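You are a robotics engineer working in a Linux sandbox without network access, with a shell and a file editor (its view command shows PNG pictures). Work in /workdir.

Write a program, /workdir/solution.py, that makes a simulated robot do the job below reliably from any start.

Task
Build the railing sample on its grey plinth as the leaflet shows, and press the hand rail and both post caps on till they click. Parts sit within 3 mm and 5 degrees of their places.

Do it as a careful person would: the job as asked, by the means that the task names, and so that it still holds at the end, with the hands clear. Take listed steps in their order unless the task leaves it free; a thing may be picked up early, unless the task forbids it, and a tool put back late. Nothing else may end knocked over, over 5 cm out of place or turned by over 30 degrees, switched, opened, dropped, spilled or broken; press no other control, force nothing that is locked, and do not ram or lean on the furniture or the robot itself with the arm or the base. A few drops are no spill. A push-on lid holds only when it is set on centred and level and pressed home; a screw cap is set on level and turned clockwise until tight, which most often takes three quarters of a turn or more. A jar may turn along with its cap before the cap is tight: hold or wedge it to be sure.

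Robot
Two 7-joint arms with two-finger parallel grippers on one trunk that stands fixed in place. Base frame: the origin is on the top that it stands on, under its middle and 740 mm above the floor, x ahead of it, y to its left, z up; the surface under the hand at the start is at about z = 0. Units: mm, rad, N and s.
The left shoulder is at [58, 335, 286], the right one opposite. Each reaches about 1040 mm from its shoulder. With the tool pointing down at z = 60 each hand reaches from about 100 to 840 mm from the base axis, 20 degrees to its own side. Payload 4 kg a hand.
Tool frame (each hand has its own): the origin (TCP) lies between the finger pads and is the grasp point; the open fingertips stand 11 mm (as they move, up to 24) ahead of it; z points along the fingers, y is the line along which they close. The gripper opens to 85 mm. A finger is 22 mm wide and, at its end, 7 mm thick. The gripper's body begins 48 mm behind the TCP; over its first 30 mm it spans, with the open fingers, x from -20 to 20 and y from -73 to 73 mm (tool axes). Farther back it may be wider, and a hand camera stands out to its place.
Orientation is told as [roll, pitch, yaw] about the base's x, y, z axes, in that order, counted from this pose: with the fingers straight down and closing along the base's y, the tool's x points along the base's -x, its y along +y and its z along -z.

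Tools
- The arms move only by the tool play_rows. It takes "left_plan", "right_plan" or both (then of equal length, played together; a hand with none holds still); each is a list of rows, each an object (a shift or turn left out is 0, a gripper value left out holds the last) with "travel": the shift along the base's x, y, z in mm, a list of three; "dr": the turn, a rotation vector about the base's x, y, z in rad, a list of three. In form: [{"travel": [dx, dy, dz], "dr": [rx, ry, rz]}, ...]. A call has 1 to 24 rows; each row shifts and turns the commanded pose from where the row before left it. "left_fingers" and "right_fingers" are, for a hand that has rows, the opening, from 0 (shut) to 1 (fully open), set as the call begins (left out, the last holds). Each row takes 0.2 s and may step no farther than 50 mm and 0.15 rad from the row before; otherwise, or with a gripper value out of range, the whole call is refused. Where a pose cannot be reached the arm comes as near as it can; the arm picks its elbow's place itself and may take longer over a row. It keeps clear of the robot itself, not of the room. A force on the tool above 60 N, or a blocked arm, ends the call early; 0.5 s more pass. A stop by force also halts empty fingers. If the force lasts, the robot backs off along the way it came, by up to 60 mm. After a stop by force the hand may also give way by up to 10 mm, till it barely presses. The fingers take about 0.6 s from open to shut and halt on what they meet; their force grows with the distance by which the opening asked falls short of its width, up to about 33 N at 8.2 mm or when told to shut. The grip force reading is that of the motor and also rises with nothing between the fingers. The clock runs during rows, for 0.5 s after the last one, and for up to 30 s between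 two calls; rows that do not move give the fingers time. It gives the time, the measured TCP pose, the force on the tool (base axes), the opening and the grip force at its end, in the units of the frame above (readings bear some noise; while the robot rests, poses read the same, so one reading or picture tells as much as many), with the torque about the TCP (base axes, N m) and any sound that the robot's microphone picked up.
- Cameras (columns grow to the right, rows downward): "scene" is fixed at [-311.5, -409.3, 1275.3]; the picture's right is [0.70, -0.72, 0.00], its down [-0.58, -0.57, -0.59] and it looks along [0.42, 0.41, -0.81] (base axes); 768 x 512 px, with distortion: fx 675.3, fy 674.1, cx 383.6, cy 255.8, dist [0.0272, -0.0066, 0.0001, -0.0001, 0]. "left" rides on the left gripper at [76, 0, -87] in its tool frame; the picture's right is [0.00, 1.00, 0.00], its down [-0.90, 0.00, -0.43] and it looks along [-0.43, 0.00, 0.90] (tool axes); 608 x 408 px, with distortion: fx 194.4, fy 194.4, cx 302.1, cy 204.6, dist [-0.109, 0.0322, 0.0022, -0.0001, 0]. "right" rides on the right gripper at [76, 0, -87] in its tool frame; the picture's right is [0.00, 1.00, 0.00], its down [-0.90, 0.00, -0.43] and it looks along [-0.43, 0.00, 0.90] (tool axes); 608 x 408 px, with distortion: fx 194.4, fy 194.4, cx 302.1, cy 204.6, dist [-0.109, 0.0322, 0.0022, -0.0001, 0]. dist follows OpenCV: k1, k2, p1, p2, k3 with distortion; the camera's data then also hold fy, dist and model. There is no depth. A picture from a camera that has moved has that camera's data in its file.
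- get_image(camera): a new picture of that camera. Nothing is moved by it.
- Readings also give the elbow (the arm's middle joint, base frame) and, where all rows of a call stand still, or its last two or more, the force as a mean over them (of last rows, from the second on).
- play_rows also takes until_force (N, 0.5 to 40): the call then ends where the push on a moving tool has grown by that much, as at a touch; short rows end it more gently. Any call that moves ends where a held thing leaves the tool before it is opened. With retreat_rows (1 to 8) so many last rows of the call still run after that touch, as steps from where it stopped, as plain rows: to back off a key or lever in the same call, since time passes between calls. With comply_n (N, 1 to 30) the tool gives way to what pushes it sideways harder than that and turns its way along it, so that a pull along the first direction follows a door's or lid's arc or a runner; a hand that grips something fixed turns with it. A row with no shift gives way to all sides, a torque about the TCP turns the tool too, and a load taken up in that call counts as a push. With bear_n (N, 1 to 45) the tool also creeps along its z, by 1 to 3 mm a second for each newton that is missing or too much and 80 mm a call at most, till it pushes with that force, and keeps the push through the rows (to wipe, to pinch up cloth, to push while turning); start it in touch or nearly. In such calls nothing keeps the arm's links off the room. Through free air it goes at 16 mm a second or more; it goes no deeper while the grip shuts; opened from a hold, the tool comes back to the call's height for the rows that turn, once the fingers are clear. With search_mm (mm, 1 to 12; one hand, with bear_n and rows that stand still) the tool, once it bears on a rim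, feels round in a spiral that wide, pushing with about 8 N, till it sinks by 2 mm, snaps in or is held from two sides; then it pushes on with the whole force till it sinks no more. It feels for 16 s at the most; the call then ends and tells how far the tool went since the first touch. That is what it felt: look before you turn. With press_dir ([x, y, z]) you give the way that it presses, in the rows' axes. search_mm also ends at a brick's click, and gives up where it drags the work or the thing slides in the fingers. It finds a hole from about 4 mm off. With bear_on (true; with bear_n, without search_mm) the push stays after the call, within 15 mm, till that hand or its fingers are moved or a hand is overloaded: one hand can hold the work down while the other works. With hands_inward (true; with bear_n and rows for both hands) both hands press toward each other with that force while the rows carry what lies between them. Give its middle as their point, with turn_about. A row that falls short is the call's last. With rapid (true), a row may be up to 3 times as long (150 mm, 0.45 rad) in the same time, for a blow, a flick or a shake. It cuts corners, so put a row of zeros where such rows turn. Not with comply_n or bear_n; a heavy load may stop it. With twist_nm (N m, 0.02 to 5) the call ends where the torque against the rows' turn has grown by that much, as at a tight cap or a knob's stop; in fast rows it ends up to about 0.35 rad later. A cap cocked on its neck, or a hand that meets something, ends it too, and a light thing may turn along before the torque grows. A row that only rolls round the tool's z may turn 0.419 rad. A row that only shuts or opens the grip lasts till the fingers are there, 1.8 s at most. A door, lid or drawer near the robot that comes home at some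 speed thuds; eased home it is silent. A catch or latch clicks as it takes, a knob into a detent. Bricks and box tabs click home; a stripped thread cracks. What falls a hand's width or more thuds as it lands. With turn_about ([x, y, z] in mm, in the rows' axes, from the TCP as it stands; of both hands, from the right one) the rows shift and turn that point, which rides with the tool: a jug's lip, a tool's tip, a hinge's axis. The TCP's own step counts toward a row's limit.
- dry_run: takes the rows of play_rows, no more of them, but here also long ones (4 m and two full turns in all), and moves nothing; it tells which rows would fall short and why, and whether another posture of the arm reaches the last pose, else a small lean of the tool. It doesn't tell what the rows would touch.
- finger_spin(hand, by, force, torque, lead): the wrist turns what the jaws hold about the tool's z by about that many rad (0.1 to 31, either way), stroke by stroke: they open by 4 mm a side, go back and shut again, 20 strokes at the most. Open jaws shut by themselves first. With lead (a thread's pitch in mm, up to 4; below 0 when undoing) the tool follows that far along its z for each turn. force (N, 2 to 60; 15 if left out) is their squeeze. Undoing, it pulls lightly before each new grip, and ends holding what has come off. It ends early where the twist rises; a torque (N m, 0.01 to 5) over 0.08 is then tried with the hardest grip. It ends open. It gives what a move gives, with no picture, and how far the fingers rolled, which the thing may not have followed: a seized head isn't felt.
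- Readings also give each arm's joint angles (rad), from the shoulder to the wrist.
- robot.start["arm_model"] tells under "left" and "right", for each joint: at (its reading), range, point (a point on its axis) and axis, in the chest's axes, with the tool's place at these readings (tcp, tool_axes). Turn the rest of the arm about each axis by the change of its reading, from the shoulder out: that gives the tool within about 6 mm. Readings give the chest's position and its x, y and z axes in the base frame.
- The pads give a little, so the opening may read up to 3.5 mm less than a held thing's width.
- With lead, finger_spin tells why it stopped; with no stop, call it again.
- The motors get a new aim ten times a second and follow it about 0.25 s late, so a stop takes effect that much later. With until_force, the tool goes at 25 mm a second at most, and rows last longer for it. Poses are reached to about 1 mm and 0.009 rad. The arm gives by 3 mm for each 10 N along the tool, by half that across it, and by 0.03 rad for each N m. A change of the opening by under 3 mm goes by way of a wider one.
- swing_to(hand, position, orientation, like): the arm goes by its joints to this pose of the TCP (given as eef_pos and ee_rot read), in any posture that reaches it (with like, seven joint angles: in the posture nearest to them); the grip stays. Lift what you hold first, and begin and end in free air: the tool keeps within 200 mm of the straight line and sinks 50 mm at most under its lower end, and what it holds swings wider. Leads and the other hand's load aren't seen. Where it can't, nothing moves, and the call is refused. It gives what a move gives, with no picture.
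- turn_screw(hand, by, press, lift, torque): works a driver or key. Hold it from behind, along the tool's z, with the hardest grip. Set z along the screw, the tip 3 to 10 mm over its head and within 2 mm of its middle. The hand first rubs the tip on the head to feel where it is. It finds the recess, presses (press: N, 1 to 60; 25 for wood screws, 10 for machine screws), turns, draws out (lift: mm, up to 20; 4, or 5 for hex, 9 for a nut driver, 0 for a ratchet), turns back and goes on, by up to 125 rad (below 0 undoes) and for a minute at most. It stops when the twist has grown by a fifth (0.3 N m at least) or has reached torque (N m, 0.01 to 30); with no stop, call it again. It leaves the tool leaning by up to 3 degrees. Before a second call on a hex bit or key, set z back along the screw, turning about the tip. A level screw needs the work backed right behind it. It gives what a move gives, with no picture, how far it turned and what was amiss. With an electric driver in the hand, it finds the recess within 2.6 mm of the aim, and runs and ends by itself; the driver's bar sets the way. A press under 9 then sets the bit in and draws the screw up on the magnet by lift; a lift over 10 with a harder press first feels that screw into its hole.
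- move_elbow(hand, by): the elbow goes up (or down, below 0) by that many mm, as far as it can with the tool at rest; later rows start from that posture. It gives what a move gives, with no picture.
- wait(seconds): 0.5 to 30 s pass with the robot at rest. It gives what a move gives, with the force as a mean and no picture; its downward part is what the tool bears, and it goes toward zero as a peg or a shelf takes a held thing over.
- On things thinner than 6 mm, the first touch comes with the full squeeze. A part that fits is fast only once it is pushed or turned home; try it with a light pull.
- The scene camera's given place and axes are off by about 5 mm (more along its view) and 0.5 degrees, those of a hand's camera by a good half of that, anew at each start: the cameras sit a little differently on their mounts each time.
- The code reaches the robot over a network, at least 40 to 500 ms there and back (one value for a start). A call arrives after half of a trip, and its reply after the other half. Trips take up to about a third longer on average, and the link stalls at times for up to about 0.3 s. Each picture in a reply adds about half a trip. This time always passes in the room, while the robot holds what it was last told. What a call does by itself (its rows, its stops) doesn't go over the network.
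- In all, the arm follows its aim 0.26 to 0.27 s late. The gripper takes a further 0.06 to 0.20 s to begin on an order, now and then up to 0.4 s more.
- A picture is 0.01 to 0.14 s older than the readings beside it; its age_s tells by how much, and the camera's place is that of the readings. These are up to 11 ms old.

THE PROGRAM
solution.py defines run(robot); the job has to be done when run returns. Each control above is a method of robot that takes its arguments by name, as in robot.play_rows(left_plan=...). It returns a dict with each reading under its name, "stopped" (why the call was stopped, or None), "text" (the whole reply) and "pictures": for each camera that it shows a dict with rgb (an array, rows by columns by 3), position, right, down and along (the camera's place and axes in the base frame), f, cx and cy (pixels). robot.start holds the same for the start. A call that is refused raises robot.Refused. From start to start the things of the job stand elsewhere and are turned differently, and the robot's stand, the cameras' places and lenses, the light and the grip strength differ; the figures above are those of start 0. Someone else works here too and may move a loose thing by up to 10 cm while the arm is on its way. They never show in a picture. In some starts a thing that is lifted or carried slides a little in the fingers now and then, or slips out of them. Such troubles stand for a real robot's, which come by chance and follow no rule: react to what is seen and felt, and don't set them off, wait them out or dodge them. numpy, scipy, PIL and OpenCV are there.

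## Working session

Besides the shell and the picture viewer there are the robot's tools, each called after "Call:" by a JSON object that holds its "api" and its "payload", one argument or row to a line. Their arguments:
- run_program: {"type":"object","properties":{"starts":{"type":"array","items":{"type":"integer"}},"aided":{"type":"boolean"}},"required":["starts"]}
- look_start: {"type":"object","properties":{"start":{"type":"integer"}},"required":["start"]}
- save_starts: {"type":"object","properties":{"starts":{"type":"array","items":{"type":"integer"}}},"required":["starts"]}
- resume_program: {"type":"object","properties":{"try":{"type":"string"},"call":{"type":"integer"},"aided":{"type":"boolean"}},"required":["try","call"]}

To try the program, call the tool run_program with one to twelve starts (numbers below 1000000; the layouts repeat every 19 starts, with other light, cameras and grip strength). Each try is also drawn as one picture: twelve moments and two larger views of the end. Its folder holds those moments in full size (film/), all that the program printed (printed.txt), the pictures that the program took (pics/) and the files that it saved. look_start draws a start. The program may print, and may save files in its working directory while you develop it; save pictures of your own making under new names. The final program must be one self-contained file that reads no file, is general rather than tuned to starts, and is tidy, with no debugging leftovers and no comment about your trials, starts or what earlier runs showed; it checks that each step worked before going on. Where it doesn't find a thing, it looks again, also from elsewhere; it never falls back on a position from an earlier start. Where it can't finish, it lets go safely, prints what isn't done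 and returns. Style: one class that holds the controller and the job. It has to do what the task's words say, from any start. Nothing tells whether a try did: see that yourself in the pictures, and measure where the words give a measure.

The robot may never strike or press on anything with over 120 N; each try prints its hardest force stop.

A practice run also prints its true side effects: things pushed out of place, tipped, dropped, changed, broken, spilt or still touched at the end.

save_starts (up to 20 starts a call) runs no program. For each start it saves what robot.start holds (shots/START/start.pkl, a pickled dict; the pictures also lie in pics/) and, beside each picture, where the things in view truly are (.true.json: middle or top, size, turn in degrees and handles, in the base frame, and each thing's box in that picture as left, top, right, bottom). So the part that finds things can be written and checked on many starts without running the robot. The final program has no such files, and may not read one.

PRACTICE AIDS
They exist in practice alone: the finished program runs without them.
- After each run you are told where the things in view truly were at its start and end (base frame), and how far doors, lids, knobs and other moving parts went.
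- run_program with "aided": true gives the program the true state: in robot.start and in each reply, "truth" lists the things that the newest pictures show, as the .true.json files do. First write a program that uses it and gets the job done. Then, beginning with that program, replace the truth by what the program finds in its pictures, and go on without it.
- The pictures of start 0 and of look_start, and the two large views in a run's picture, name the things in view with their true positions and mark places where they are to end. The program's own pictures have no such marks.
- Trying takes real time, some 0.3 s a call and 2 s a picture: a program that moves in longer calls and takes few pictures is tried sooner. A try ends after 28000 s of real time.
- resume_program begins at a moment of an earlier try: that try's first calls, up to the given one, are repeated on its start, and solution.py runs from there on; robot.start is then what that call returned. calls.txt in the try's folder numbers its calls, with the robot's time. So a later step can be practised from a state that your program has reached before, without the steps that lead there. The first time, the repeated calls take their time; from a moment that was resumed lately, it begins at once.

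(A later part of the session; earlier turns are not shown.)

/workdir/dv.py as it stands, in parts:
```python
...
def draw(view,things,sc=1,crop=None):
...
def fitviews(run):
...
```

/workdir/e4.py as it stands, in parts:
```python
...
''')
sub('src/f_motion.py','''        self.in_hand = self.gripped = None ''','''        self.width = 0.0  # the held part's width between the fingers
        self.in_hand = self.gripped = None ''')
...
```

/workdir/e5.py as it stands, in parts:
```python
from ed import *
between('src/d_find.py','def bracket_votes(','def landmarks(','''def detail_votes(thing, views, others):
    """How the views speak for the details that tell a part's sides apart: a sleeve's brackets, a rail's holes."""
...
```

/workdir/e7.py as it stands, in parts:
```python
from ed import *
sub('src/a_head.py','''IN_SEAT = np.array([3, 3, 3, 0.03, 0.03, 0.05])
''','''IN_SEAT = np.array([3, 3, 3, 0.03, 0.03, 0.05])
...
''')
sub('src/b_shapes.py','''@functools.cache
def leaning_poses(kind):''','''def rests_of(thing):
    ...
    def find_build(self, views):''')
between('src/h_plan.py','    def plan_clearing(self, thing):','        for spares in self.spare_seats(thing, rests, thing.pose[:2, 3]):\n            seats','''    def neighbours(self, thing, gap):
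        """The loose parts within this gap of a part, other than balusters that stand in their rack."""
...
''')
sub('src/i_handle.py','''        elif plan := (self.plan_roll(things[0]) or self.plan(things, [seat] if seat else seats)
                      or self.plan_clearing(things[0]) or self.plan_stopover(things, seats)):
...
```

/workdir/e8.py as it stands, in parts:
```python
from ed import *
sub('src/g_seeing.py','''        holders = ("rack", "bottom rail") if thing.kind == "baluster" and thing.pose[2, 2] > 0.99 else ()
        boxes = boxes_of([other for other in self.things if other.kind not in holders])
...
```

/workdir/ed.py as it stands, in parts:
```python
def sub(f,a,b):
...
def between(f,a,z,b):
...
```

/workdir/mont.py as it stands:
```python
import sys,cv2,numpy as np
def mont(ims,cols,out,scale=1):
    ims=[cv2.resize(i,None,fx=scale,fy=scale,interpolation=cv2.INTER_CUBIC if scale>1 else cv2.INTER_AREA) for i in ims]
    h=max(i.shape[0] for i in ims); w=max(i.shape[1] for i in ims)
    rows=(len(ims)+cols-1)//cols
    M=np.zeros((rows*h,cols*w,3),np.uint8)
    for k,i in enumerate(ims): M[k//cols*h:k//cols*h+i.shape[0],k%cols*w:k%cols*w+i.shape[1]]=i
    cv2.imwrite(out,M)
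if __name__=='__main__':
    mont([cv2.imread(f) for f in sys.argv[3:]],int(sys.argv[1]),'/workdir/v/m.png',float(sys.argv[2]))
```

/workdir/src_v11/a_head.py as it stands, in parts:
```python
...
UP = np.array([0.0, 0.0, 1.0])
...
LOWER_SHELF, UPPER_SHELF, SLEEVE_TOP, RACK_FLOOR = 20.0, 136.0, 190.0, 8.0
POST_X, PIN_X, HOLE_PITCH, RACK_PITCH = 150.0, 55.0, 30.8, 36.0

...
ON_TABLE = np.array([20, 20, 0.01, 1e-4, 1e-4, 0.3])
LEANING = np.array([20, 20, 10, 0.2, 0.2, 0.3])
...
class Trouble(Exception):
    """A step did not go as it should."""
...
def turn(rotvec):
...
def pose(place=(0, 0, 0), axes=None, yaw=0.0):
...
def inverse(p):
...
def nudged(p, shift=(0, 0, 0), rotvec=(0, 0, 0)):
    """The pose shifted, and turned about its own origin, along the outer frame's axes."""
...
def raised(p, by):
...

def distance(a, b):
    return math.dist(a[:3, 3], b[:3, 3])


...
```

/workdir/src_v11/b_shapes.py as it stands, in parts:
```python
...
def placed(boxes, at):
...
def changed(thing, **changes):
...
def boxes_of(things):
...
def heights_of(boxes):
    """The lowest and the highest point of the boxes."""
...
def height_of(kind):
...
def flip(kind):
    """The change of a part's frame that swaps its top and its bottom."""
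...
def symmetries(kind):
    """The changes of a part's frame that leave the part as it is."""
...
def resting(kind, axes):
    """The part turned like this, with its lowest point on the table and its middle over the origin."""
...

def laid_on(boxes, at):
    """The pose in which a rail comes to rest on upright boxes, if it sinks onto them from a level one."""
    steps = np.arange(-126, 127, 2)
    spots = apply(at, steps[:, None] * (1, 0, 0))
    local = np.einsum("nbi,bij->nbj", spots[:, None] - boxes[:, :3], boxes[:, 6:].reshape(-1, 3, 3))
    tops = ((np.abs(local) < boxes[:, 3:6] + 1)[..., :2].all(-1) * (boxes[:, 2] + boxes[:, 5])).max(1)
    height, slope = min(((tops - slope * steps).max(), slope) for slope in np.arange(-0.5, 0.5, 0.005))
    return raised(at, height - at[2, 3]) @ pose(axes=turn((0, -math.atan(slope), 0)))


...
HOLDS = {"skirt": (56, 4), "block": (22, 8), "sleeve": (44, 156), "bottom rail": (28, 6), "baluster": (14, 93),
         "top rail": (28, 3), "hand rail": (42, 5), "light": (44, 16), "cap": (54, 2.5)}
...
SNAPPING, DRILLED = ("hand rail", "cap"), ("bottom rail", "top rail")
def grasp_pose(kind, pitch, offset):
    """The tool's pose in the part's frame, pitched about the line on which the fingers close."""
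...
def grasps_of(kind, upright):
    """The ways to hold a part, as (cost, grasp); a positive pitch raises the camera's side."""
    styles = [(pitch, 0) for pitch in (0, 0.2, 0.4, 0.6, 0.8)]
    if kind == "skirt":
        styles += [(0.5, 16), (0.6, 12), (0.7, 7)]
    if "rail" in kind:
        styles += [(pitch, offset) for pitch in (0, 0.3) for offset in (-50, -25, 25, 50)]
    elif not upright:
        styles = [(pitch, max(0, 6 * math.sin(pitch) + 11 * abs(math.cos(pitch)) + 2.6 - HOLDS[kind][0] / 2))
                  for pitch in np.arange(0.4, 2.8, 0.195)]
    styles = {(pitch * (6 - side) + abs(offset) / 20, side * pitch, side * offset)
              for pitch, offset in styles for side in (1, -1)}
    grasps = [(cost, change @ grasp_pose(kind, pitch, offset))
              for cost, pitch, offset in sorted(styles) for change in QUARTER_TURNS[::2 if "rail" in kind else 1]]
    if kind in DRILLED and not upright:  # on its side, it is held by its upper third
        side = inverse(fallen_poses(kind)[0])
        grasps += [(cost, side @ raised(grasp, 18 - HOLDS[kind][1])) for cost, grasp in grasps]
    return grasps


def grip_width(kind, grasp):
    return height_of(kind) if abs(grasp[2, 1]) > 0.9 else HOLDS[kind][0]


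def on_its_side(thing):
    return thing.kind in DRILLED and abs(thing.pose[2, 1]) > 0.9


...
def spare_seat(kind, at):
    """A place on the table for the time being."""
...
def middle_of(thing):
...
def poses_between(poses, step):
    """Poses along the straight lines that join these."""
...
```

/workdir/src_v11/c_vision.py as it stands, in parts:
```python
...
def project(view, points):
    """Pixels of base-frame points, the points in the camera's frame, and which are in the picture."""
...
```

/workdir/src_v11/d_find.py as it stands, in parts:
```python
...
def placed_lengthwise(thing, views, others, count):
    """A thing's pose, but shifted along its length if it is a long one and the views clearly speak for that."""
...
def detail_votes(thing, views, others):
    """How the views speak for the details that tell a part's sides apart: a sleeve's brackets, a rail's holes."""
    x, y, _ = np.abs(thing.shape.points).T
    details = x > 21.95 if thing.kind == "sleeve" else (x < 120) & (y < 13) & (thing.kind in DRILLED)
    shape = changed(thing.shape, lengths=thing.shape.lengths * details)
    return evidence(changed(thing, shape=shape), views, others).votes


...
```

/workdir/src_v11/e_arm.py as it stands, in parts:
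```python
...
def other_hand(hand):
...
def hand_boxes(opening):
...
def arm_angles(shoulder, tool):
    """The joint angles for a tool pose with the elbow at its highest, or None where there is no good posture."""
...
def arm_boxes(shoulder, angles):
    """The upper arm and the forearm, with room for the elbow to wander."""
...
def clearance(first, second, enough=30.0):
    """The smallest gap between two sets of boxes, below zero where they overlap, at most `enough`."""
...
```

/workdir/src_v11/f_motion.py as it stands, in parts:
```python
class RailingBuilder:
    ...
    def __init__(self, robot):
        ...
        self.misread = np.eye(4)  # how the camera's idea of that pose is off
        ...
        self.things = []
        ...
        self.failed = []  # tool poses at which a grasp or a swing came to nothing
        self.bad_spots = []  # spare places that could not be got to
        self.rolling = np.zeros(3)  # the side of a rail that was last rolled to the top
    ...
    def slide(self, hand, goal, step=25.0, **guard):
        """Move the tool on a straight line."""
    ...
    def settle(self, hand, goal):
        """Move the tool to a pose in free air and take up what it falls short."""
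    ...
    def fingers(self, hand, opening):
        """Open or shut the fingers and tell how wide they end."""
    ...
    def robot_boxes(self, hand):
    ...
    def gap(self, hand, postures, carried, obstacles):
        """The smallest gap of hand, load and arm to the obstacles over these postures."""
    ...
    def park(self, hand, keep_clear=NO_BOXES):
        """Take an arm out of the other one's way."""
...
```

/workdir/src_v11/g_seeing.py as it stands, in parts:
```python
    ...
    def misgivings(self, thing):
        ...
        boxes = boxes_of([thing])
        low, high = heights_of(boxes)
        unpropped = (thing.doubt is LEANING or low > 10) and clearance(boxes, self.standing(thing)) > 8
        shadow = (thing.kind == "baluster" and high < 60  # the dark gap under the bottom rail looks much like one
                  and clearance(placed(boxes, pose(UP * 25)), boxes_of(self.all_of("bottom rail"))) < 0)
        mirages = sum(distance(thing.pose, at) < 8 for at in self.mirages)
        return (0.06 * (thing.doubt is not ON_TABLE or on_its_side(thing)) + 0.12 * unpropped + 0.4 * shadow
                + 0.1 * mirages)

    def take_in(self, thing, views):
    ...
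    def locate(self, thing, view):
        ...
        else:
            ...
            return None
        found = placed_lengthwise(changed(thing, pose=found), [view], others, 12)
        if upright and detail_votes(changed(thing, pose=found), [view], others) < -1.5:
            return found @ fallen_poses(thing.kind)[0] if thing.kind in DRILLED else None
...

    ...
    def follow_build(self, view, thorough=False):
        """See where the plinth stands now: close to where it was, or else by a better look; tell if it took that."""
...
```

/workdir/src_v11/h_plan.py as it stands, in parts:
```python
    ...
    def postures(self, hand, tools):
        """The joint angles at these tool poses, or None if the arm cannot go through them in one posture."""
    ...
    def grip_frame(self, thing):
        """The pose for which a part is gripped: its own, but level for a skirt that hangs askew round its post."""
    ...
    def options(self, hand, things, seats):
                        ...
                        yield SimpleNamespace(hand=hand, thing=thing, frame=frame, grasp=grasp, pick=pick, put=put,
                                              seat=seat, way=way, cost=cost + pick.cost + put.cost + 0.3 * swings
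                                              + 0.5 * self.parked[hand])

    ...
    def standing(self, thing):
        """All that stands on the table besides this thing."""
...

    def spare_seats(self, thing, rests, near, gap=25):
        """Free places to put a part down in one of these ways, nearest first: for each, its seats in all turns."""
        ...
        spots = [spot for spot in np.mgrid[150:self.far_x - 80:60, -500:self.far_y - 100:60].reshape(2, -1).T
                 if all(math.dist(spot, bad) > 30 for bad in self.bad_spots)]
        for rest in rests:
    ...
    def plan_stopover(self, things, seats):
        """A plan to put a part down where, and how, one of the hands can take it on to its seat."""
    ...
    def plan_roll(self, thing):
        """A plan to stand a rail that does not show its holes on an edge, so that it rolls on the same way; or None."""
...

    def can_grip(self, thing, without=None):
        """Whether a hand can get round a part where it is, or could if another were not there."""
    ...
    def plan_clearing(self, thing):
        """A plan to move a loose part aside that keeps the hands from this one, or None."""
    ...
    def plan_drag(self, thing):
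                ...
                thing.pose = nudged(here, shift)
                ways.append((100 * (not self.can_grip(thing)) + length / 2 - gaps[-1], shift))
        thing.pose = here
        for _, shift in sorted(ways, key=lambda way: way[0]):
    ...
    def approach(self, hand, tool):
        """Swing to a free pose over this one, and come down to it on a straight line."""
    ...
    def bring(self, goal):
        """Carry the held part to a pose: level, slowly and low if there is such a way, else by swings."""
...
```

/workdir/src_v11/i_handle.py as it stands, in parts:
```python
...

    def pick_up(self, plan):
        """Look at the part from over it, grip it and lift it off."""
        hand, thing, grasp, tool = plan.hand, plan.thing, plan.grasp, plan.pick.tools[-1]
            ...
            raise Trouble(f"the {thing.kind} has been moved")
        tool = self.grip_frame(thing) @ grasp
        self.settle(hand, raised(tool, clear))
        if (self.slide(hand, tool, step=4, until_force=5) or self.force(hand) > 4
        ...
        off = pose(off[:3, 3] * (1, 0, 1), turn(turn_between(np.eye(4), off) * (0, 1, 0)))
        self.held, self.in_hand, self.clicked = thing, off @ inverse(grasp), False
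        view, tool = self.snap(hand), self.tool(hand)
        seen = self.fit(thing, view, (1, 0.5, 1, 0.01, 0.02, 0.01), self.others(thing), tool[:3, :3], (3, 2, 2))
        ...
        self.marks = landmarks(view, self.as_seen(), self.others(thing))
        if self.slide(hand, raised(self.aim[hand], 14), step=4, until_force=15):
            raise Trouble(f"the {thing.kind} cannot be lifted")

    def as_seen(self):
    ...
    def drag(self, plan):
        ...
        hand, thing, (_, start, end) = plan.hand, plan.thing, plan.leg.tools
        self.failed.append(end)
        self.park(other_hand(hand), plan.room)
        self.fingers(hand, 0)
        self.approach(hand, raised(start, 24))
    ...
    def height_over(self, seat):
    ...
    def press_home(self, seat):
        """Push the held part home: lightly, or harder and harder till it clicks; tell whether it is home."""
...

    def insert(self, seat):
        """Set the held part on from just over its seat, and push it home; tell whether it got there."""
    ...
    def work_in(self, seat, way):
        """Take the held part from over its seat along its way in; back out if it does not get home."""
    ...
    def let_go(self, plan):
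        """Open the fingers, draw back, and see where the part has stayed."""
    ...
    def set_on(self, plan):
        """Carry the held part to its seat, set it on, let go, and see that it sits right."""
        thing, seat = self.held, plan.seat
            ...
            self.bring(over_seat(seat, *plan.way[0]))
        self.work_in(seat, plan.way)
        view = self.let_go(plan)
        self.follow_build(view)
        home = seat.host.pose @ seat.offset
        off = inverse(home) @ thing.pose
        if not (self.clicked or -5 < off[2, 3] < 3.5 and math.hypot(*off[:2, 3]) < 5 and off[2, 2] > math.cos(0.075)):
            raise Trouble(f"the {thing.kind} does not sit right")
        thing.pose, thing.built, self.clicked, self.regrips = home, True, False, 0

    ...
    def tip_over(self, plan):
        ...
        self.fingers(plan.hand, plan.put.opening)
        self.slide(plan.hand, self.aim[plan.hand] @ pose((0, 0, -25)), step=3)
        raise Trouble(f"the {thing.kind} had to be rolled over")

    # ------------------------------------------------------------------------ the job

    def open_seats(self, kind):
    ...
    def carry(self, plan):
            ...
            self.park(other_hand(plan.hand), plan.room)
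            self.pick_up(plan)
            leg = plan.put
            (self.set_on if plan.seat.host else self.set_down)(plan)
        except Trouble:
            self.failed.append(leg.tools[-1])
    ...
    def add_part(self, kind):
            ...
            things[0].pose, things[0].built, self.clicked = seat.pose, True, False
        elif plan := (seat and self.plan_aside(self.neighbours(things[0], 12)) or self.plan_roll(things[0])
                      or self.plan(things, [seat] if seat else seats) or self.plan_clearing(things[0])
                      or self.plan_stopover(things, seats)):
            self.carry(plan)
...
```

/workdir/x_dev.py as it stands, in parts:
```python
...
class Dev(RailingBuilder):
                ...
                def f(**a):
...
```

```bash
cd /workdir; echo == 128; grep -E "DROP|LOOK|FOUND|TROUBLE|PICK|DRAG|SETDOWN|SLID|INSERT|TIP" runs/032_start128/log.txt | awk '/DROP bottom rail/{f=1} f' | head -44 | cut -c1-170; echo == 121;  grep -E "DROP|LOOK|FOUND|TROUBLE|PICK|DRAG|SETDOWN|SLID|INSERT|TIP|PROBE|LOCATE" runs/032_start121/log.txt | awk '/DROP block/{f=1} f' | head -36 | cut -c1-170;  echo == 122;  grep -E "DROP|LOOK|FOUND|TROUBLE|PICK|DRAG|SETDOWN|SLID|INSERT|TIP|PROBE|LOCATE" runs/032_start122/log.txt | awk '/DROP bottom rail/{f=1} f' | head -36 | cut -c1-170
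```

```text
== 128
DROP bottom rail (284.4 291.4 259.9)
TROUBLE #210 test drop at (264.5 295.3 292.8)
LOOK #211 [[284.0, 291.0]]
FOUND [('bottom rail', '(125.7 400.2 14.0)', '(-0.1 -1.0 -0.0)')]
DRAG #219 bottom rail left ['(121.9 403.4 80.2)', '(121.9 403.4 40.2)', '(171.9 403.4 40.2)'] (-0.4 -0.4 -0.8)
TROUBLE #225 the bottom rail had to be drawn into the open
LOOK #226 [[127.0, 414.0]]
FOUND [('hand rail', '(47.3 468.6 12.3)', '(-0.0 -0.0 1.0)'), ('bottom rail', '(172.9 399.3 14.0)', '(0.1 1.0 0.0)')]
DRAG #235 bottom rail left ['(183.2 402.6 80.2)', '(183.2 402.6 40.2)', '(133.2 402.6 40.2)'] (-0.4 -0.4 -0.8)
TROUBLE #243 the bottom rail had to be drawn into the open
LOOK #244 [[172.0, 386.0]]
FOUND [('bottom rail', '(124.7 399.2 14.0)', '(-0.1 -1.0 0.0)')]
DRAG #253 bottom rail left ['(121.0 402.4 80.2)', '(121.0 402.4 40.2)', '(171.0 402.4 40.2)'] (-0.4 -0.4 -0.8)
TROUBLE #260 the bottom rail had to be drawn into the open
LOOK #261 [[126.0, 413.0]]
FOUND [('bottom rail', '(172.6 398.6 14.0)', '(0.1 1.0 -0.0)')]
DRAG #270 bottom rail left ['(184.2 398.6 80.2)', '(184.2 398.6 40.2)', '(134.2 398.6 40.2)'] (-0.6 0.0 -0.8)
TROUBLE #278 the bottom rail had to be drawn into the open
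LOOK #279 [[172.0, 385.0]]
FOUND [('bottom rail', '(122.9 398.5 14.0)', '(-0.1 -1.0 0.0)')]
DRAG #288 bottom rail left ['(119.2 401.7 80.2)', '(119.2 401.7 40.2)', '(169.2 401.7 40.2)'] (-0.4 -0.4 -0.8)
TROUBLE #297 the bottom rail had to be drawn into the open
LOOK #298 [[124.0, 412.0]]
FOUND [('bottom rail', '(170.9 398.6 14.0)', '(0.1 1.0 -0.0)')]
DRAG #307 bottom rail left ['(181.2 401.9 80.2)', '(181.2 401.9 40.2)', '(131.2 401.9 40.2)'] (-0.4 -0.4 -0.8)
TROUBLE #313 the bottom rail had to be drawn into the open
LOOK #314 [[170.0, 385.0]]
FOUND [('bottom rail', '(122.7 396.7 14.0)', '(-0.1 -1.0 0.0)')]
DRAG #323 bottom rail left ['(118.9 399.9 80.2)', '(118.9 399.9 40.2)', '(168.9 399.9 40.2)'] (-0.4 -0.4 -0.8)
TROUBLE #330 the bottom rail had to be drawn into the open
LOOK #331 [[124.0, 410.0]]
FOUND [('bottom rail', '(221.2 399.0 14.0)', '(-0.1 -1.0 0.0)')]
PICK #340 top rail left (330.0 423.6 0.0) pitch 0.0 open 44 44 to (510.0 -20.0 0.0) cost 4.0 cpu 211
SETDOWN #350 top rail (510.0 -20.0 0.0) (0.0 0.0 1.0)
DRAG #358 bottom rail left ['(211.8 396.7 80.4)', '(211.8 396.7 40.4)', '(261.8 396.7 40.4)'] (-0.2 -0.2 -1.0)
TROUBLE #365 the bottom rail had to be drawn into the open
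LOOK #366 [[222.0, 412.0]]
FOUND [('bottom rail', '(271.1 399.1 14.0)', '(-0.1 -1.0 0.0)')]
PICK #375 bottom rail left (272.2 412.6 14.0) pitch 1.57 open 43.0 37.0 to (270.0 392.4 10.9) cost 3.6 cpu 237
SETDOWN #383 bottom rail (270.0 392.4 10.9) (0.0 0.6 0.8)
TIP #392 bottom rail (270.3 393.0 8.0) (0.0 0.6 0.8)
TROUBLE #395 the bottom rail had to be rolled over at (260.8 353.9 48.6)
LOOK #396 [[270.0, 393.0]]
FOUND [('bottom rail', '(269.0 388.4 13.5)', '(-0.0 0.0 1.0)')]
== 121
DROP block (387.8 24.4 62.9)
TROUBLE #149 test drop at (388.3 24.4 94.4)
LOOK #150 [[388.0, 24.0]]
FOUND [('block', '(250.5 52.6 12.0)', '(0.0 -0.0 1.0)')]
PICK #158 block left (250.5 52.6 -0.0) pitch 0.0 open 38 38 to (386.9 25.1 27.8) cost 0.9 cpu 36
LOCATE #162 block (0.1 0.2 -0.0)(-0.0 -0.0 1.9) -0.0
PROBE #207 block at 10.1 False (0.0 0.0 0.0)(-0.0 -0.0 -0.0)
INSERT #207 block False (-0.8 1.9 10.2)(0.1 0.3 -0.2) clicked False
PROBE #245 block at 9.9 False (-0.0 0.0 0.0)(-0.0 -0.0 -0.0)
INSERT #245 block False (-2.3 1.6 9.9)(-0.2 0.2 -0.2) clicked False
TROUBLE #246 the block does not go on at (387.0 24.4 91.9)
SETDOWN #246 block (270.0 40.0 0.0) (0.0 0.0 1.0)
SLID #248 block still 0.19 True (0.6 -0.3 2.2)(0.2 4.3 -0.0)
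LOCATE #253 block (-0.9 -0.0 -0.0)(0.0 0.0 0.3) -0.0
PICK #254 block left (270.0 39.1 -0.0) pitch 0.0 open 38 38 to (387.5 24.6 28.2) cost 1.0 cpu 37
LOCATE #258 block (0.9 1.0 -0.0)(-0.0 -0.0 1.6) -0.0
PROBE #303 block at 9.7 False (0.0 0.0 0.0)(0.0 -0.0 0.0)
INSERT #303 block False (-3.0 2.1 9.8)(0.1 0.2 0.3) clicked False
PROBE #342 block at 9.7 False (0.0 -0.0 -0.0)(-0.0 -0.0 0.0)
INSERT #342 block False (-1.6 2.3 10.0)(-0.0 0.0 -0.2) clicked False
TROUBLE #343 the block does not go on at (387.2 25.1 92.6)
SETDOWN #343 block (270.0 40.0 0.0) (0.0 0.0 1.0)
LOCATE #349 block (-0.7 -0.8 0.0)(0.0 0.0 0.2) -0.0
PICK #350 block left (270.8 39.3 0.0) pitch 0.0 open 38 38 to (386.5 25.1 28.1) cost 0.7 cpu 38
LOCATE #356 block (-0.1 0.6 0.0)(-0.0 -0.0 0.1) -0.0
TROUBLE #365 the block slipped out of the fingers at (303.9 9.8 83.7)
LOOK #366 [[305.0, 10.0]]
FOUND [('block', '(295.0 19.7 12.0)', '(-0.0 -0.0 1.0)')]
PICK #374 block left (295.0 19.7 -0.0) pitch 0.2 open 38 38 to (387.0 25.1 28.1) cost 1.3 cpu 40
LOCATE #380 block (0.3 -0.2 0.0)(-0.0 -0.0 0.1) -0.0
INSERT #392 block True (0.3 0.4 -0.1)(-0.0 0.2 -0.1) clicked False
PICK #395 sleeve right (613.9 -252.7 0.0) pitch 0.0 open 60 60 to (387.1 120.3 32.4) cost 1.2 cpu 41
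LOCATE #400 sleeve (0.6 -0.7 0.0)(0.0 0.0 0.6) 3.8
INSERT #416 sleeve True (0.8 -0.1 -0.2)(0.0 -0.2 0.0) clicked False
PICK #419 sleeve right (629.0 -389.4 0.0) pitch 0.0 open 60 60 to (388.1 -179.6 32.0) cost 0.7 cpu 41
LOCATE #423 sleeve (-0.9 0.3 0.0)(-0.0 -0.0 -0.1) 3.4
== 122
DROP bottom rail (379.4 197.1 139.9)
TROUBLE #281 test drop at (380.5 197.3 169.3)
LOOK #282 [[379.0, 197.0]]
FOUND [('bottom rail', '(357.8 178.3 42.0)', '(0.7 0.7 -0.0)')]
PICK #291 bottom rail left (348.2 168.7 42.0) pitch -1.57 open 43.0 43.0 to (140.5 90.5 14.0) cost 1.7 cpu 66
LOCATE #294 bottom rail (0.1 0.0 -0.1)(-0.0 -0.0 0.0) -0.0
SETDOWN #301 bottom rail (140.5 90.5 14.0) (0.0 1.0 0.0)
LOCATE #308 bottom rail (-1.4 0.0 0.2)(0.0 -0.4 0.0) -0.0
PICK #308 block left (386.4 115.3 27.4) pitch -0.2 open 38 38 to (385.6 114.6 27.7) cost 1.8 cpu 66
LOCATE #313 block (-0.2 -0.9 0.0)(0.0 0.0 1.6) -0.0
TROUBLE #317 the fingers did not get round the block at (388.2 118.4 61.2)
LOOK #318 [[387.0, 115.0]]
FOUND [('block', '(368.8 88.7 39.0)', '(0.1 -1.0 -0.0)')]
DRAG #326 block left ['(376.8 89.2 102.2)', '(376.8 89.2 62.2)', '(333.5 114.2 62.2)'] (-0.4 -0.4 -0.8)
TROUBLE #333 the block had to be drawn into the open
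LOOK #334 [[367.0, 101.0]]
FOUND [('block', '(314.6 96.1 11.0)', '(0.2 1.0 0.0)')]
DRAG #342 block right ['(319.3 93.3 72.2)', '(319.3 93.3 32.2)', '(276.0 118.3 32.2)'] (0.0 0.0 -1.0)
TROUBLE #351 the block had to be drawn into the open
LOOK #352 [[312.0, 84.0]]
FOUND [('block', '(272.6 119.0 11.0)', '(0.2 1.0 -0.0)')]
PICK #360 block left (269.8 107.4 11.0) pitch 0.98 open 38 38 to (386.3 114.2 27.7) cost 8.2 cpu 91
LOCATE #367 block (1.0 0.0 -1.8)(-0.0 0.2 0.0) -0.0
INSERT #380 block True (-0.0 -0.2 -1.0)(0.3 0.0 -0.1) clicked False
PICK #384 bottom rail left (142.1 89.1 14.0) pitch -1.57 open 43.0 37.0 to (150.0 92.4 10.9) cost 2.6 cpu 95
LOCATE #388 bottom rail (0.5 0.0 -0.2)(-0.0 -0.0 0.0) -0.0
TROUBLE #394 the bottom rail slipped out of the fingers at (154.1 96.4 57.2)
LOOK #395 [[142.0, 90.0]]
FOUND [('bottom rail', '(153.0 100.9 14.0)', '(-0.7 -0.7 -0.0)')]
PICK #404 bottom rail left (162.8 110.1 14.0) pitch 1.57 open 43.0 37.0 to (155.4 105.4 10.9) cost 3.9 cpu 108
LOCATE #407 bottom rail (-0.2 0.0 0.0)(-0.0 -0.1 -0.0) -0.0
SETDOWN #414 bottom rail (155.4 105.4 10.9) (0.0 0.6 0.8)
TIP #419 bottom rail (155.7 105.1 8.1) (-0.4 -0.4 0.8)
TROUBLE #422 the bottom rail had to be rolled over at (206.8 105.4 49.6)
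LOOK #423 [[156.0, 105.0]]
FOUND [('bottom rail', '(161.0 108.1 13.5)', '(0.0 -0.0 1.0)')]
```

```bash
cd /workdir; ls runs/032_start125/look_6*; python t65.py 032_start125:656
```

```text
runs/032_start125/look_656.pkl
runs/032_start125/look_672.pkl
runs/032_start125/look_696.pkl
218
0.54 merit 0.54 pres 0.67 sup 0.67 seen 134 (426.6 32.1 62.6) (425.6 32.5 62.6) (0.0 1.0 0.0) (-0.0 -0.0 1.0) True
0.53 merit 0.59 pres 0.72 sup 0.72 seen 129 (424.2 25.3 38.4) (423.9 28.2 51.3) (-0.0 1.0 -0.0) (0.0 0.0 1.0) False
0.50 merit 0.50 pres 0.64 sup 0.64 seen 139 (426.6 52.1 62.6) (425.7 53.0 62.6) (0.0 1.0 0.0) (-0.0 -0.0 1.0) True
0.49 merit 0.55 pres 0.67 sup 0.67 seen 118 (424.2 16.3 38.4) (423.7 15.6 47.5) (-0.0 -1.0 -0.1) (0.0 -0.1 1.0) False
0.49 merit 0.55 pres 0.66 sup 0.66 seen 133 (426.6 28.7 52.7) (425.1 28.2 57.7) (0.0 1.0 0.0) (0.0 -0.0 1.0) False
0.48 merit 0.48 pres 0.63 sup 0.63 seen 142 (426.6 82.1 62.6) (425.7 80.9 62.6) (-0.0 1.0 0.0) (-0.0 -0.0 1.0) True
0.48 merit 0.54 pres 0.55 sup 0.55 seen 353 (386.7 69.9 186.7) (387.2 69.8 185.4) (0.0 1.0 -0.0) (-0.1 0.0 1.0) True
0.47 merit 0.53 pres 0.70 sup 0.70 seen 135 (424.2 67.8 38.4) (423.7 70.1 49.7) (-0.0 1.0 -0.0) (0.0 0.0 1.0) True
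0.47 merit 0.53 pres 0.64 sup 0.64 seen 129 (426.7 -11.3 52.7) (424.4 -10.1 53.6) (-0.0 1.0 0.0) (0.0 -0.0 1.0) False
0.47 merit 0.53 pres 0.54 sup 0.54 seen 353 (386.8 69.8 196.7) (387.2 69.7 185.5) (0.0 1.0 -0.0) (-0.1 0.0 1.0) True
0.46 merit 0.52 pres 0.52 sup 0.52 seen 202 (429.1 46.2 103.7) (430.0 45.5 104.7) (0.0 1.0 -0.0) (-0.1 0.0 1.0) True
0.45 merit 0.51 pres 0.52 sup 0.52 seen 353 (386.8 69.8 196.7) (387.2 69.1 185.7) (0.0 1.0 -0.0) (-0.1 0.0 1.0) True
```

```bash
cd /workdir; awk '/PICK #308/{f=1} f' runs/032_start122/log.txt | head -16 | cut -c1-170; cat t38.py; python - <<'EOF'
from dv import *
ims=[]
for run,ns in (('032_start121',(162,258,356,380)),('032_start122',(313,))):
    F=fitviews(run)
    for n in ns:
        _,k,v,T=next(f for f in F if f[0]==n and f[1]=='block')
        u=project(v,middle_of(T[0]))[0].astype(int).clip((60,60),(548,348)); ims.append(draw(changed(v,image=v.image*1.0),T[:1],3,(u[0]-60,u[1]-60,u[0]+60,u[1]+60)))
mont(ims,5,'v/m.png',1)
EOF
```

```text
PICK #308 block left (386.4 115.3 27.4) pitch -0.2 open 38 38 to (385.6 114.6 27.7) cost 1.8 cpu 66
  #309 607s  l fingers=38 > (152.7 97.4 103.9) F(0.0 -0.1 1.0) w 38.5 
  #310 610s sw l  > (257.1 193.1 280.3) F(-0.5 0.2 0.2) w 38.5 
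  #311 612s sw l  > (387.9 118.9 109.7) F(0.0 -0.7 -0.6) w 38.5 
  #312 614s  l uf=6 d=(-0.0 0.0 -20.0) > (387.6 118.8 89.7) F(0.7 0.3 -0.5) w 38.5 
  #313 fit block (-0.2 -0.9 0.0)(0.0 0.0 1.6) sup 0.44 gaps 0.00 seen 43
LOCATE #313 block (-0.2 -0.9 0.0)(0.0 0.0 1.6) -0.0
  #314 615s  l uf=6 d=(0.7 -0.4 -6.0) > (387.8 118.6 84.1) F(-0.1 -0.2 -0.2) w 38.5 
  #315 617s  l uf=5 d=(0.0 0.0 -22.6) > (388.2 118.5 60.7) F(0.0 -0.6 -1.0) w 38.5 
  #316 618s  l fingers=0 > (388.6 118.5 62.0) F(0.1 0.1 3.7) w 0.0 
  #317 619s  l fingers=38 > (388.2 118.4 61.2) F(0.9 0.9 0.4) w 38.1 
TROUBLE #317 the fingers did not get round the block at (388.2 118.4 61.2)
  #318 621s  l d=(0.1 0.1 44.7) > (388.0 119.3 106.5) F(-0.3 0.3 -0.3) w 38.1 
LOOK #318 [[387.0, 115.0]]
  #319 623s sw l  > (424.3 124.2 290.5) F(-0.3 -1.2 -0.3) w 38.1 
  #321 625s sw l  > (395.7 1.5 289.6) F(0.0 1.2 -0.1) w 38.1 
from dv import *
run=sys.argv[1]; n=sys.argv[2]; spot=np.array([float(x) for x in sys.argv[3:6]])
V,area,T=pickle.load(open(f'runs/{run}/look_{n}.pkl','rb')); ims=[]
for v in sorted(V,key=lambda v:math.dist(v.camera[:3,3],spot))[:6]:
    u=project(v,spot)[0].astype(int).clip((80,80),(528,328)); im=cv2.resize((v.image[u[1]-80:u[1]+80,u[0]-80:u[0]+80,::-1]*1.2).clip(0,255).astype(np.uint8),None,fx=2.6,fy=2.6,interpolation=cv2.INTER_CUBIC); ims.append(im)
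mont(ims,3,'v/m.png',1)
```

View /workdir/v/m.png

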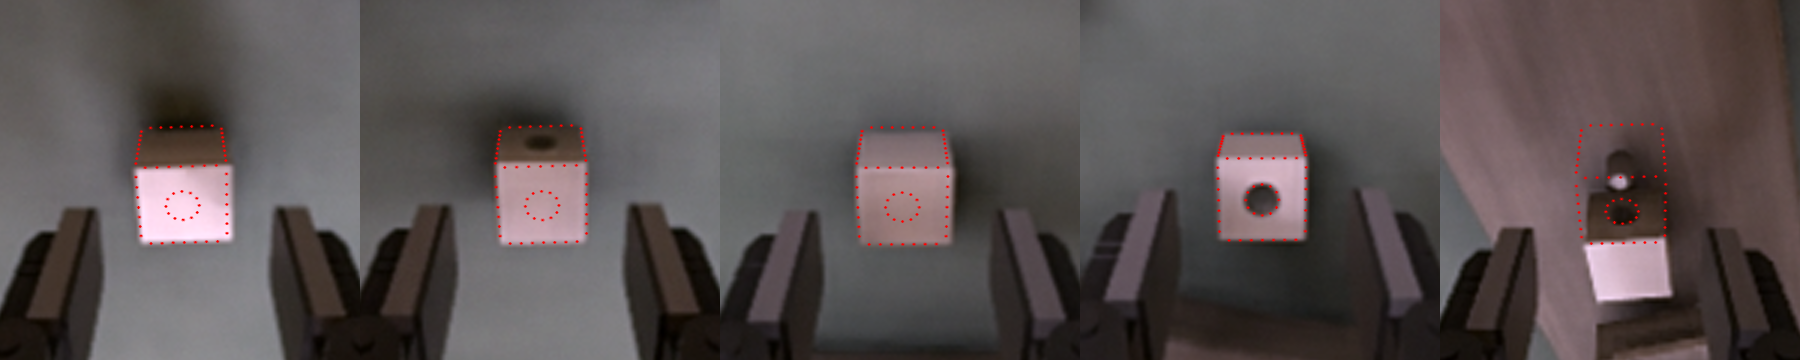

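```bash
cd /workdir; cat > e9.py <<'EOF'
from ed import *
# --- holes of a block
sub('src/d_find.py','''    """How the views speak for the details that tell a part's sides apart: a sleeve's brackets, a rail's holes."""
    x, y, _ = np.abs(thing.shape.points).T
    details = x > 21.95 if thing.kind == "sleeve" else (x < 120) & (y < 13) & (thing.kind in DRILLED)
    shape = changed(thing.shape, lengths=thing.shape.lengths * details)
''','''    """How the views speak for the details that tell a part's sides apart: a sleeve's brackets, or else holes."""
    x, y, _ = np.abs(thing.shape.points).T
    holes = (x < x.max() - 5) & (y < y.max() - 1) & (thing.kind in (*DRILLED, "block"))
    shape = changed(thing.shape, lengths=thing.shape.lengths * (x > 21.95 if thing.kind == "sleeve" else holes))
''')
sub('src/b_shapes.py','''def laid_on(boxes, at):''','''def tumbled(thing):
    """The poses of a block on the same spot, with its hole along one of its other two axes."""
    foot = np.r_[middle_of(thing)[:2], heights_of(boxes_of([thing]))[0]]
    return [nudged(resting(thing.kind, thing.pose[:3, :3] @ turn(axis * math.pi / 2)), foot) for axis in np.eye(3)[:2]]


def laid_on(boxes, at):''')
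sub('src/g_seeing.py','''        found = placed_lengthwise(changed(thing, pose=found), [view], others, 12)
''','''        if thing.kind == "block":  # only its hole tells which way up it is
            return max([found] + tumbled(changed(thing, pose=found)),
                       key=lambda at: detail_votes(changed(thing, pose=at), [view], others) + 0.5 * (at is found))
        found = placed_lengthwise(changed(thing, pose=found), [view], others, 12)
''')
# --- misgivings
between('src/g_seeing.py','''        low, high = heights_of(boxes)
''','''        shadow =''','''        low, high = heights_of(boxes)
        if thing.doubt is LEANING:
            unpropped = clearance(boxes, self.standing(thing)) > 8
        else:
            unpropped = low > 10 and clearance(placed(boxes, pose(UP * -7)), self.standing(thing)) > 0
''')
sub('src/g_seeing.py','''        return (0.06 * (thing.doubt is not ON_TABLE or on_its_side(thing)) + 0.12 * unpropped + 0.4 * shadow
                + 0.1 * mirages)
''','''        return 0.06 * (thing.doubt is LEANING or on_its_side(thing)) + 0.12 * unpropped + 0.4 * shadow + 0.1 * mirages
''')
# --- drags
sub('src/h_plan.py','''                ways.append((100 * (not self.can_grip(thing)) + length / 2 - gaps[-1], shift))
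''','''                hopeless = self.is_bad(middle_of(thing)[:2]) + (not self.can_grip(thing))
                ways.append((100 * hopeless + length / 2 - gaps[-1], shift))
''')
sub('src/h_plan.py','''    def spare_seats(self, thing, rests, near, gap=25):''','''    def is_bad(self, spot):
        return 2 * any(math.dist(spot, bad) < 30 for bad in self.bad_spots)

    def spare_seats(self, thing, rests, near, gap=25):''')
sub('src/h_plan.py','''                 if all(math.dist(spot, bad) > 30 for bad in self.bad_spots)]''','''                 if not self.is_bad(spot)]''')
sub('src/h_plan.py','return 2 * any(math.dist(spot, bad)','return any(math.dist(spot, bad)')
sub('src/h_plan.py','hopeless = self.is_bad(','hopeless = 2 * self.is_bad(')
sub('src/i_handle.py','''        self.failed.append(end)
        self.park(''','''        self.failed.append(end)
        self.bad_spots.append(middle_of(thing)[:2])
        self.park(''')
sub('src/f_motion.py','# spare places that could not be got to','# places on the table that could not be got to, or where a part could not be gripped')
# --- pressing in place
sub('src/i_handle.py','''    def pick_up(self, plan):
        """Look at the part from over it, grip it and lift it off."""''','''    def take_hold(self, plan):
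        """Look at the part from over it, and grip it."""''')
sub('src/i_handle.py','''        tool = self.grip_frame(thing) @ grasp
        self.settle(''','''        tool, self.clicked = self.grip_frame(thing) @ grasp, False
        self.settle(''')
sub('src/i_handle.py','''        self.held, self.in_hand, self.clicked = thing, off @ inverse(grasp), False
''','''        self.held, self.in_hand = thing, off @ inverse(grasp)
''')
sub('src/i_handle.py','''        if self.slide(hand, raised(self.aim[hand], 14), step=4, until_force=15):
            raise Trouble(f"the {thing.kind} cannot be lifted")
''','''
    def lift_off(self):
        if self.slide(self.hand, raised(self.aim[self.hand], 14), step=4, until_force=15):
            raise Trouble(f"the {self.held.kind} cannot be lifted")
''')
sub('src/i_handle.py','''    def insert(self, seat):''','''    def press_in_place(self, seat):
        """Press a part that snaps, and has dropped into its seat, home as it lies; tell whether it has clicked."""
        thing = self.held
        return (thing.kind in SNAPPING and seat.host and (self.clicked or distance(thing.pose, seat.pose) < 6)
                and self.press_home(changed(seat, pose=raised(thing.pose, -self.height_over(seat)))))

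    def insert(self, seat):''')
sub('src/i_handle.py','''        """Carry the held part to its seat, set it on, let go, and see that it sits right."""''','''        """Carry the held part to its seat, set it on and leave it there."""''')
sub('src/i_handle.py','''        self.work_in(seat, plan.way)
        view = self.let_go(plan)
        self.follow_build(view)
''','''        self.work_in(seat, plan.way)
        self.leave_seated(plan)

    def leave_seated(self, plan):
        """Let go of a part that is home, and see that it sits right."""
        thing, seat = self.held, plan.seat
        self.follow_build(self.let_go(plan))
''')
sub('src/i_handle.py','''            self.pick_up(plan)
            leg = plan.put
            (self.set_on if plan.seat.host else self.set_down)(plan)
''','''            self.take_hold(plan)
            if self.press_in_place(plan.seat):
                self.leave_seated(plan)
                return
            self.lift_off()
            leg = plan.put
            (self.set_on if plan.seat.host else self.hand_over if plan.onward else self.set_down)(plan)
''')
# --- turning the hand rail over
sub('src/b_shapes.py','''        grasps += [(cost, side @ raised(grasp, 18 - HOLDS[kind][1])) for cost, grasp in grasps]
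    return grasps


def grip_width(kind, grasp):
    return height_of(kind) if abs(grasp[2, 1]) > 0.9 else HOLDS[kind][0]
''','''        grasps += [(cost, side @ raised(grasp, 18 - HOLDS[kind][1])) for cost, grasp in grasps]
    if kind == "hand rail" and not upright:  # upturned, it is held by the walls of its channel
        grasps += [(cost, flip(kind) @ raised(grasp, 4)) for cost, grasp in grasps]
    return grasps


def grip_width(kind, grasp):
    if kind == "hand rail" and grasp[2, 2] > 0:
        return CHANNEL_WIDTH
    return height_of(kind) if abs(grasp[2, 1]) > 0.9 else HOLDS[kind][0]
''')
sub('src/a_head.py','''POST_X, PIN_X, HOLE_PITCH, RACK_PITCH = 150.0, 55.0, 30.8, 36.0''','''POST_X, PIN_X, HOLE_PITCH, RACK_PITCH, CHANNEL_WIDTH = 150.0, 55.0, 30.8, 36.0, 35.0''')
sub('src/h_plan.py','''                                              seat=seat, way=way, cost=cost + pick.cost + put.cost + 0.3 * swings
                                              + 0.5 * self.parked[hand])''','''                                              seat=seat, way=way, onward=None, cost=cost + pick.cost + put.cost
                                              + 0.3 * swings + 0.5 * self.parked[hand])''')
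sub('src/h_plan.py','''    def can_grip(self, thing, without=None):''','''    def plan_handover(self, thing):
        """A plan to hold an upturned hand rail on end in the air, for the other hand to take it; or None."""
        if thing.kind != "hand rail" or thing.pose[2, 2] > -0.8:
            return None
        for x, y, z, side in itertools.product((400, 500, 300), (0, 100, -100), (380, 430), (1, -1)):
            on_end = pose((x, y, z), turn(UP * side * math.pi / 2) @ turn((0, math.pi / 2, 0)))
            if clearance(placed(thing.shape.boxes, on_end), self.standing(thing)) > 25:
                plan = self.plan([thing], [spare_seat(thing.kind, on_end)])
                if plan and (onward := self.takeover(plan)):
                    return changed(plan, onward=onward)
        return None

    def takeover(self, plan):
        """A grasp by which the other hand can take the part over at the end of a plan, with its opening; or None."""
        hand, kind = other_hand(plan.hand), plan.thing.kind
        giver = arm_angles(self.shoulder[plan.hand], plan.put.tools[-1])
        obstacles = np.vstack([self.obstacles(hand, [plan.thing], other_arm=False),
                               arm_boxes(self.shoulder[plan.hand], giver),
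                               placed(hand_boxes(plan.put.opening), plan.put.tools[-1])])
        for pitch, offset, change in itertools.product((0.8, -0.8), (45, -45), symmetries(kind)):
            grasp, opening = change @ grasp_pose(kind, pitch, offset), HOLDS[kind][0] + 16
            tool = plan.seat.pose @ grasp
            chain = tool[2, 2] < -0.3 and self.postures(hand, poses_between([backed(tool, 80), tool], 20))
            if chain and self.gap(hand, chain, hand_boxes(opening), obstacles) > 6:
                return SimpleNamespace(grasp=grasp, opening=opening)
        return None

    def can_grip(self, thing, without=None):''')
sub('src/a_head.py','''def distance(a, b):''','''def backed(tool, by):
    return tool @ pose((0, 0, -by))


def distance(a, b):''')
sub('src/i_handle.py','self.aim[plan.hand] @ pose((0, 0, -25))','backed(self.aim[plan.hand], 25)')
sub('src/i_handle.py','''    # ------------------------------------------------------------------------ the job
''','''    def hand_over(self, plan):
        """Hold the part out for the other hand to take it from its far side, and put it down the other way up."""
        self.bring(plan.seat.pose)
        thing, self.held, holder, taker = self.held, None, plan.hand, other_hand(plan.hand)
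        tool, width = thing.pose @ plan.onward.grasp, grip_width(thing.kind, plan.onward.grasp)
        with contextlib.suppress(Trouble, self.robot.Refused):
            self.fingers(taker, plan.onward.opening)
            self.approach(taker, backed(tool, 80))
            self.settle(taker, tool)
            if abs(self.fingers(taker, 0) - width) < 2.5:
                holder, self.width = taker, width
        with contextlib.suppress(Trouble, self.robot.Refused):
            leaver = other_hand(holder)
            self.fingers(leaver, plan.put.opening if holder == taker else plan.onward.opening)
            self.slide(leaver, backed(self.tool(leaver), 80), step=10)
            self.park(leaver, self.robot_boxes(holder))
        self.hand, self.held, self.marks, self.misread = holder, thing, None, np.eye(4)
        self.in_hand = self.gripped = inverse(self.tool(holder)) @ thing.pose
        raise Trouble(f"the {thing.kind} had to be turned over")

    # ------------------------------------------------------------------------ the job
''')
sub('src/i_handle.py','''or self.plan_roll(things[0])
                      or self.plan(things, [seat] if seat else seats) or self.plan_clearing(things[0])
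                      or self.plan_stopover(things, seats)):''','''or self.plan_roll(things[0])
                      or self.plan_handover(things[0]) or self.plan(things, [seat] if seat else seats)
                      or self.plan_clearing(things[0]) or self.plan_stopover(things, seats)):''')
EOF
python e9.py; python build.py x_dev.py; awk 'length>120' core.py; sed -n 1,102p src/e_arm.py
```

```text
# ---------------------------------------------------------------------------- the robot's shape and reach

UPPER_ARM, FOREARM, WRIST = 420.8, 314.4, 309.5
JOINT_SIGNS = {"left": np.array([-1, 1, 1, 1, 1, 1, 1]), "right": np.array([1, 1, -1, 1, -1, 1, -1])}
FLANGE = np.diag([-1.0, -1.0, 1.0])
HAND_BOXES = np.array([slab(-145, -78, 38, 45), slab(-120, -70, 21, 20, at=(79, 0)),
                       slab(-145, -95, 25, 15, at=(55, 0)), slab(-170, -128, 25, 48, at=(62, 0)),
                       slab(-124, -75, 12, 20, at=(-47, 0)),
                       slab(-220, -140, 42, 46), slab(-WRIST - 45, -220, 42, 46)])


def other_hand(hand):
    return HANDS[hand == "left"]


def hand_boxes(opening):
    return np.vstack([HAND_BOXES, finger_boxes(opening)])


def beam(a, b, radius):
    """A box round the line from a to b."""
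    along = unit(np.subtract(b, a))
    across = unit(np.cross(along, UP + [0.001, 0, 0]))
    axes = np.c_[across, np.cross(along, across), along]
    return np.r_[np.add(a, b) / 2, radius, radius, np.linalg.norm(np.subtract(b, a)) / 2, axes.ravel()]


def column(x, y, z0, z1, radius):
    """Three boxes that together fill an upright cylinder."""
    return np.vstack([placed([slab(z0, z1, radius * 0.93, radius * 0.54)], pose((x, y, 0), yaw=yaw))
                      for yaw in (0, math.pi / 3, -math.pi / 3)])


MAST = np.vstack([column(0, 0, 0, 100, 50), beam((0, 0, 110), (-165, -10, 745), 22),
                  slab(90, 125, 95, 26, at=(-18, 0)), slab(740, 950, 110, at=(-120, 0))])


def arm_angles(shoulder, tool):
    """The joint angles for a tool pose with the elbow at its highest, or None where there is no good posture."""
    x, y, z = tool[:3, 3] - WRIST * tool[:3, 2] - shoulder
    span = math.sqrt(x * x + y * y + z * z)
    if not 251 < span < 728 or math.hypot(x, y) < 120:
        return None
    heading = math.atan2(y, x)
    bend = math.acos((span ** 2 - UPPER_ARM ** 2 - FOREARM ** 2) / (2 * UPPER_ARM * FOREARM))
    lift = math.atan2(math.hypot(x, y), z) - math.atan2(FOREARM * math.sin(bend), UPPER_ARM + FOREARM * math.cos(bend))
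    m = (turn((0, 0, heading)) @ turn((0, lift + bend, 0))).T @ tool[:3, :3] @ FLANGE
    angles = np.array([heading, lift, 0, bend, math.atan2(m[1, 2], m[0, 2]), math.acos(min(1.0, max(-1.0, m[2, 2]))),
                       math.atan2(m[2, 1], -m[2, 0])])
    fine = abs(heading) < 2.9 and abs(angles[4]) < 2.4 and 0.1 < angles[5] < 1.95 and abs(angles[6]) < 2.9
    return angles if fine else None


def strain(angles):
    """How awkward a posture is: near a straight wrist, a straight elbow or a joint's limit."""
    return float(np.maximum([8 * (0.4 - angles[5]), 4 * (0.7 - angles[3]), 6 * (angles[3] - 2.35),
                             4 * (angles[5] - 1.75), abs(angles[4]) - 1.2, 2 * (abs(angles[6]) - 2.6)], 0).sum())


def upright_angles(shoulder, heading, radius, height, roll):
    """The joint angles with the fingers straight down at this bearing, distance and height."""
    place = (shoulder[0] + radius * math.cos(heading), shoulder[1] + radius * math.sin(heading), height)
    return arm_angles(shoulder, pose(place, turn(UP * (heading + math.pi - np.clip(roll, -2.8, 2.8))) @ DOWN_AXES))


def arm_frames(shoulder, angles):
    """The elbow, the wrist and the tool's pose at these joint angles."""
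    axes, place, stops = np.eye(3), shoulder, []
    for i, angle in enumerate(angles):
        axes = axes @ turn((0, angle, 0) if i % 2 else (0, 0, angle))
        if i % 2:
            place = place + axes[:, 2] * (UPPER_ARM, FOREARM, WRIST)[i // 2]
            stops.append(place)
    return stops[0], stops[1], pose(place, axes @ FLANGE)


def swing_path(shoulder, start, end):
    """The postures on a swing, and the tool's places in them."""
    postures = np.linspace(start, end, int(np.abs(end - start) @ [600, 650, 350, 450, 300, 310, 130] / 35) + 3)
    return postures, np.array([arm_frames(shoulder, angles)[2][:3, 3] for angles in postures])


def swing_stops(shoulder, start, end):
    """The ends of the pieces into which a swing has to be cut, for the tool to stray no farther than it may."""
    track, middle = swing_path(shoulder, start, end)[1], (start + end) / 2
    if np.linalg.norm(track - np.linspace(track[0], track[-1], len(track)), axis=1).max() < 170:
        return [end]
    return swing_stops(shoulder, start, middle) + swing_stops(shoulder, middle, end)


def arm_boxes(shoulder, angles):
    """The upper arm and the forearm, with room for the elbow to wander."""
    elbow, wrist, _ = arm_frames(shoulder, angles)
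    return np.array([beam(shoulder + 0.2 * (elbow - shoulder), elbow + 0.1 * (elbow - shoulder), 58),
                     beam(elbow, wrist + 0.12 * (wrist - elbow), 52)])


def arm_and_hand(shoulder, angles):
    return np.vstack([arm_boxes(shoulder, angles), placed(hand_boxes(OPEN), arm_frames(shoulder, angles)[2])])
```

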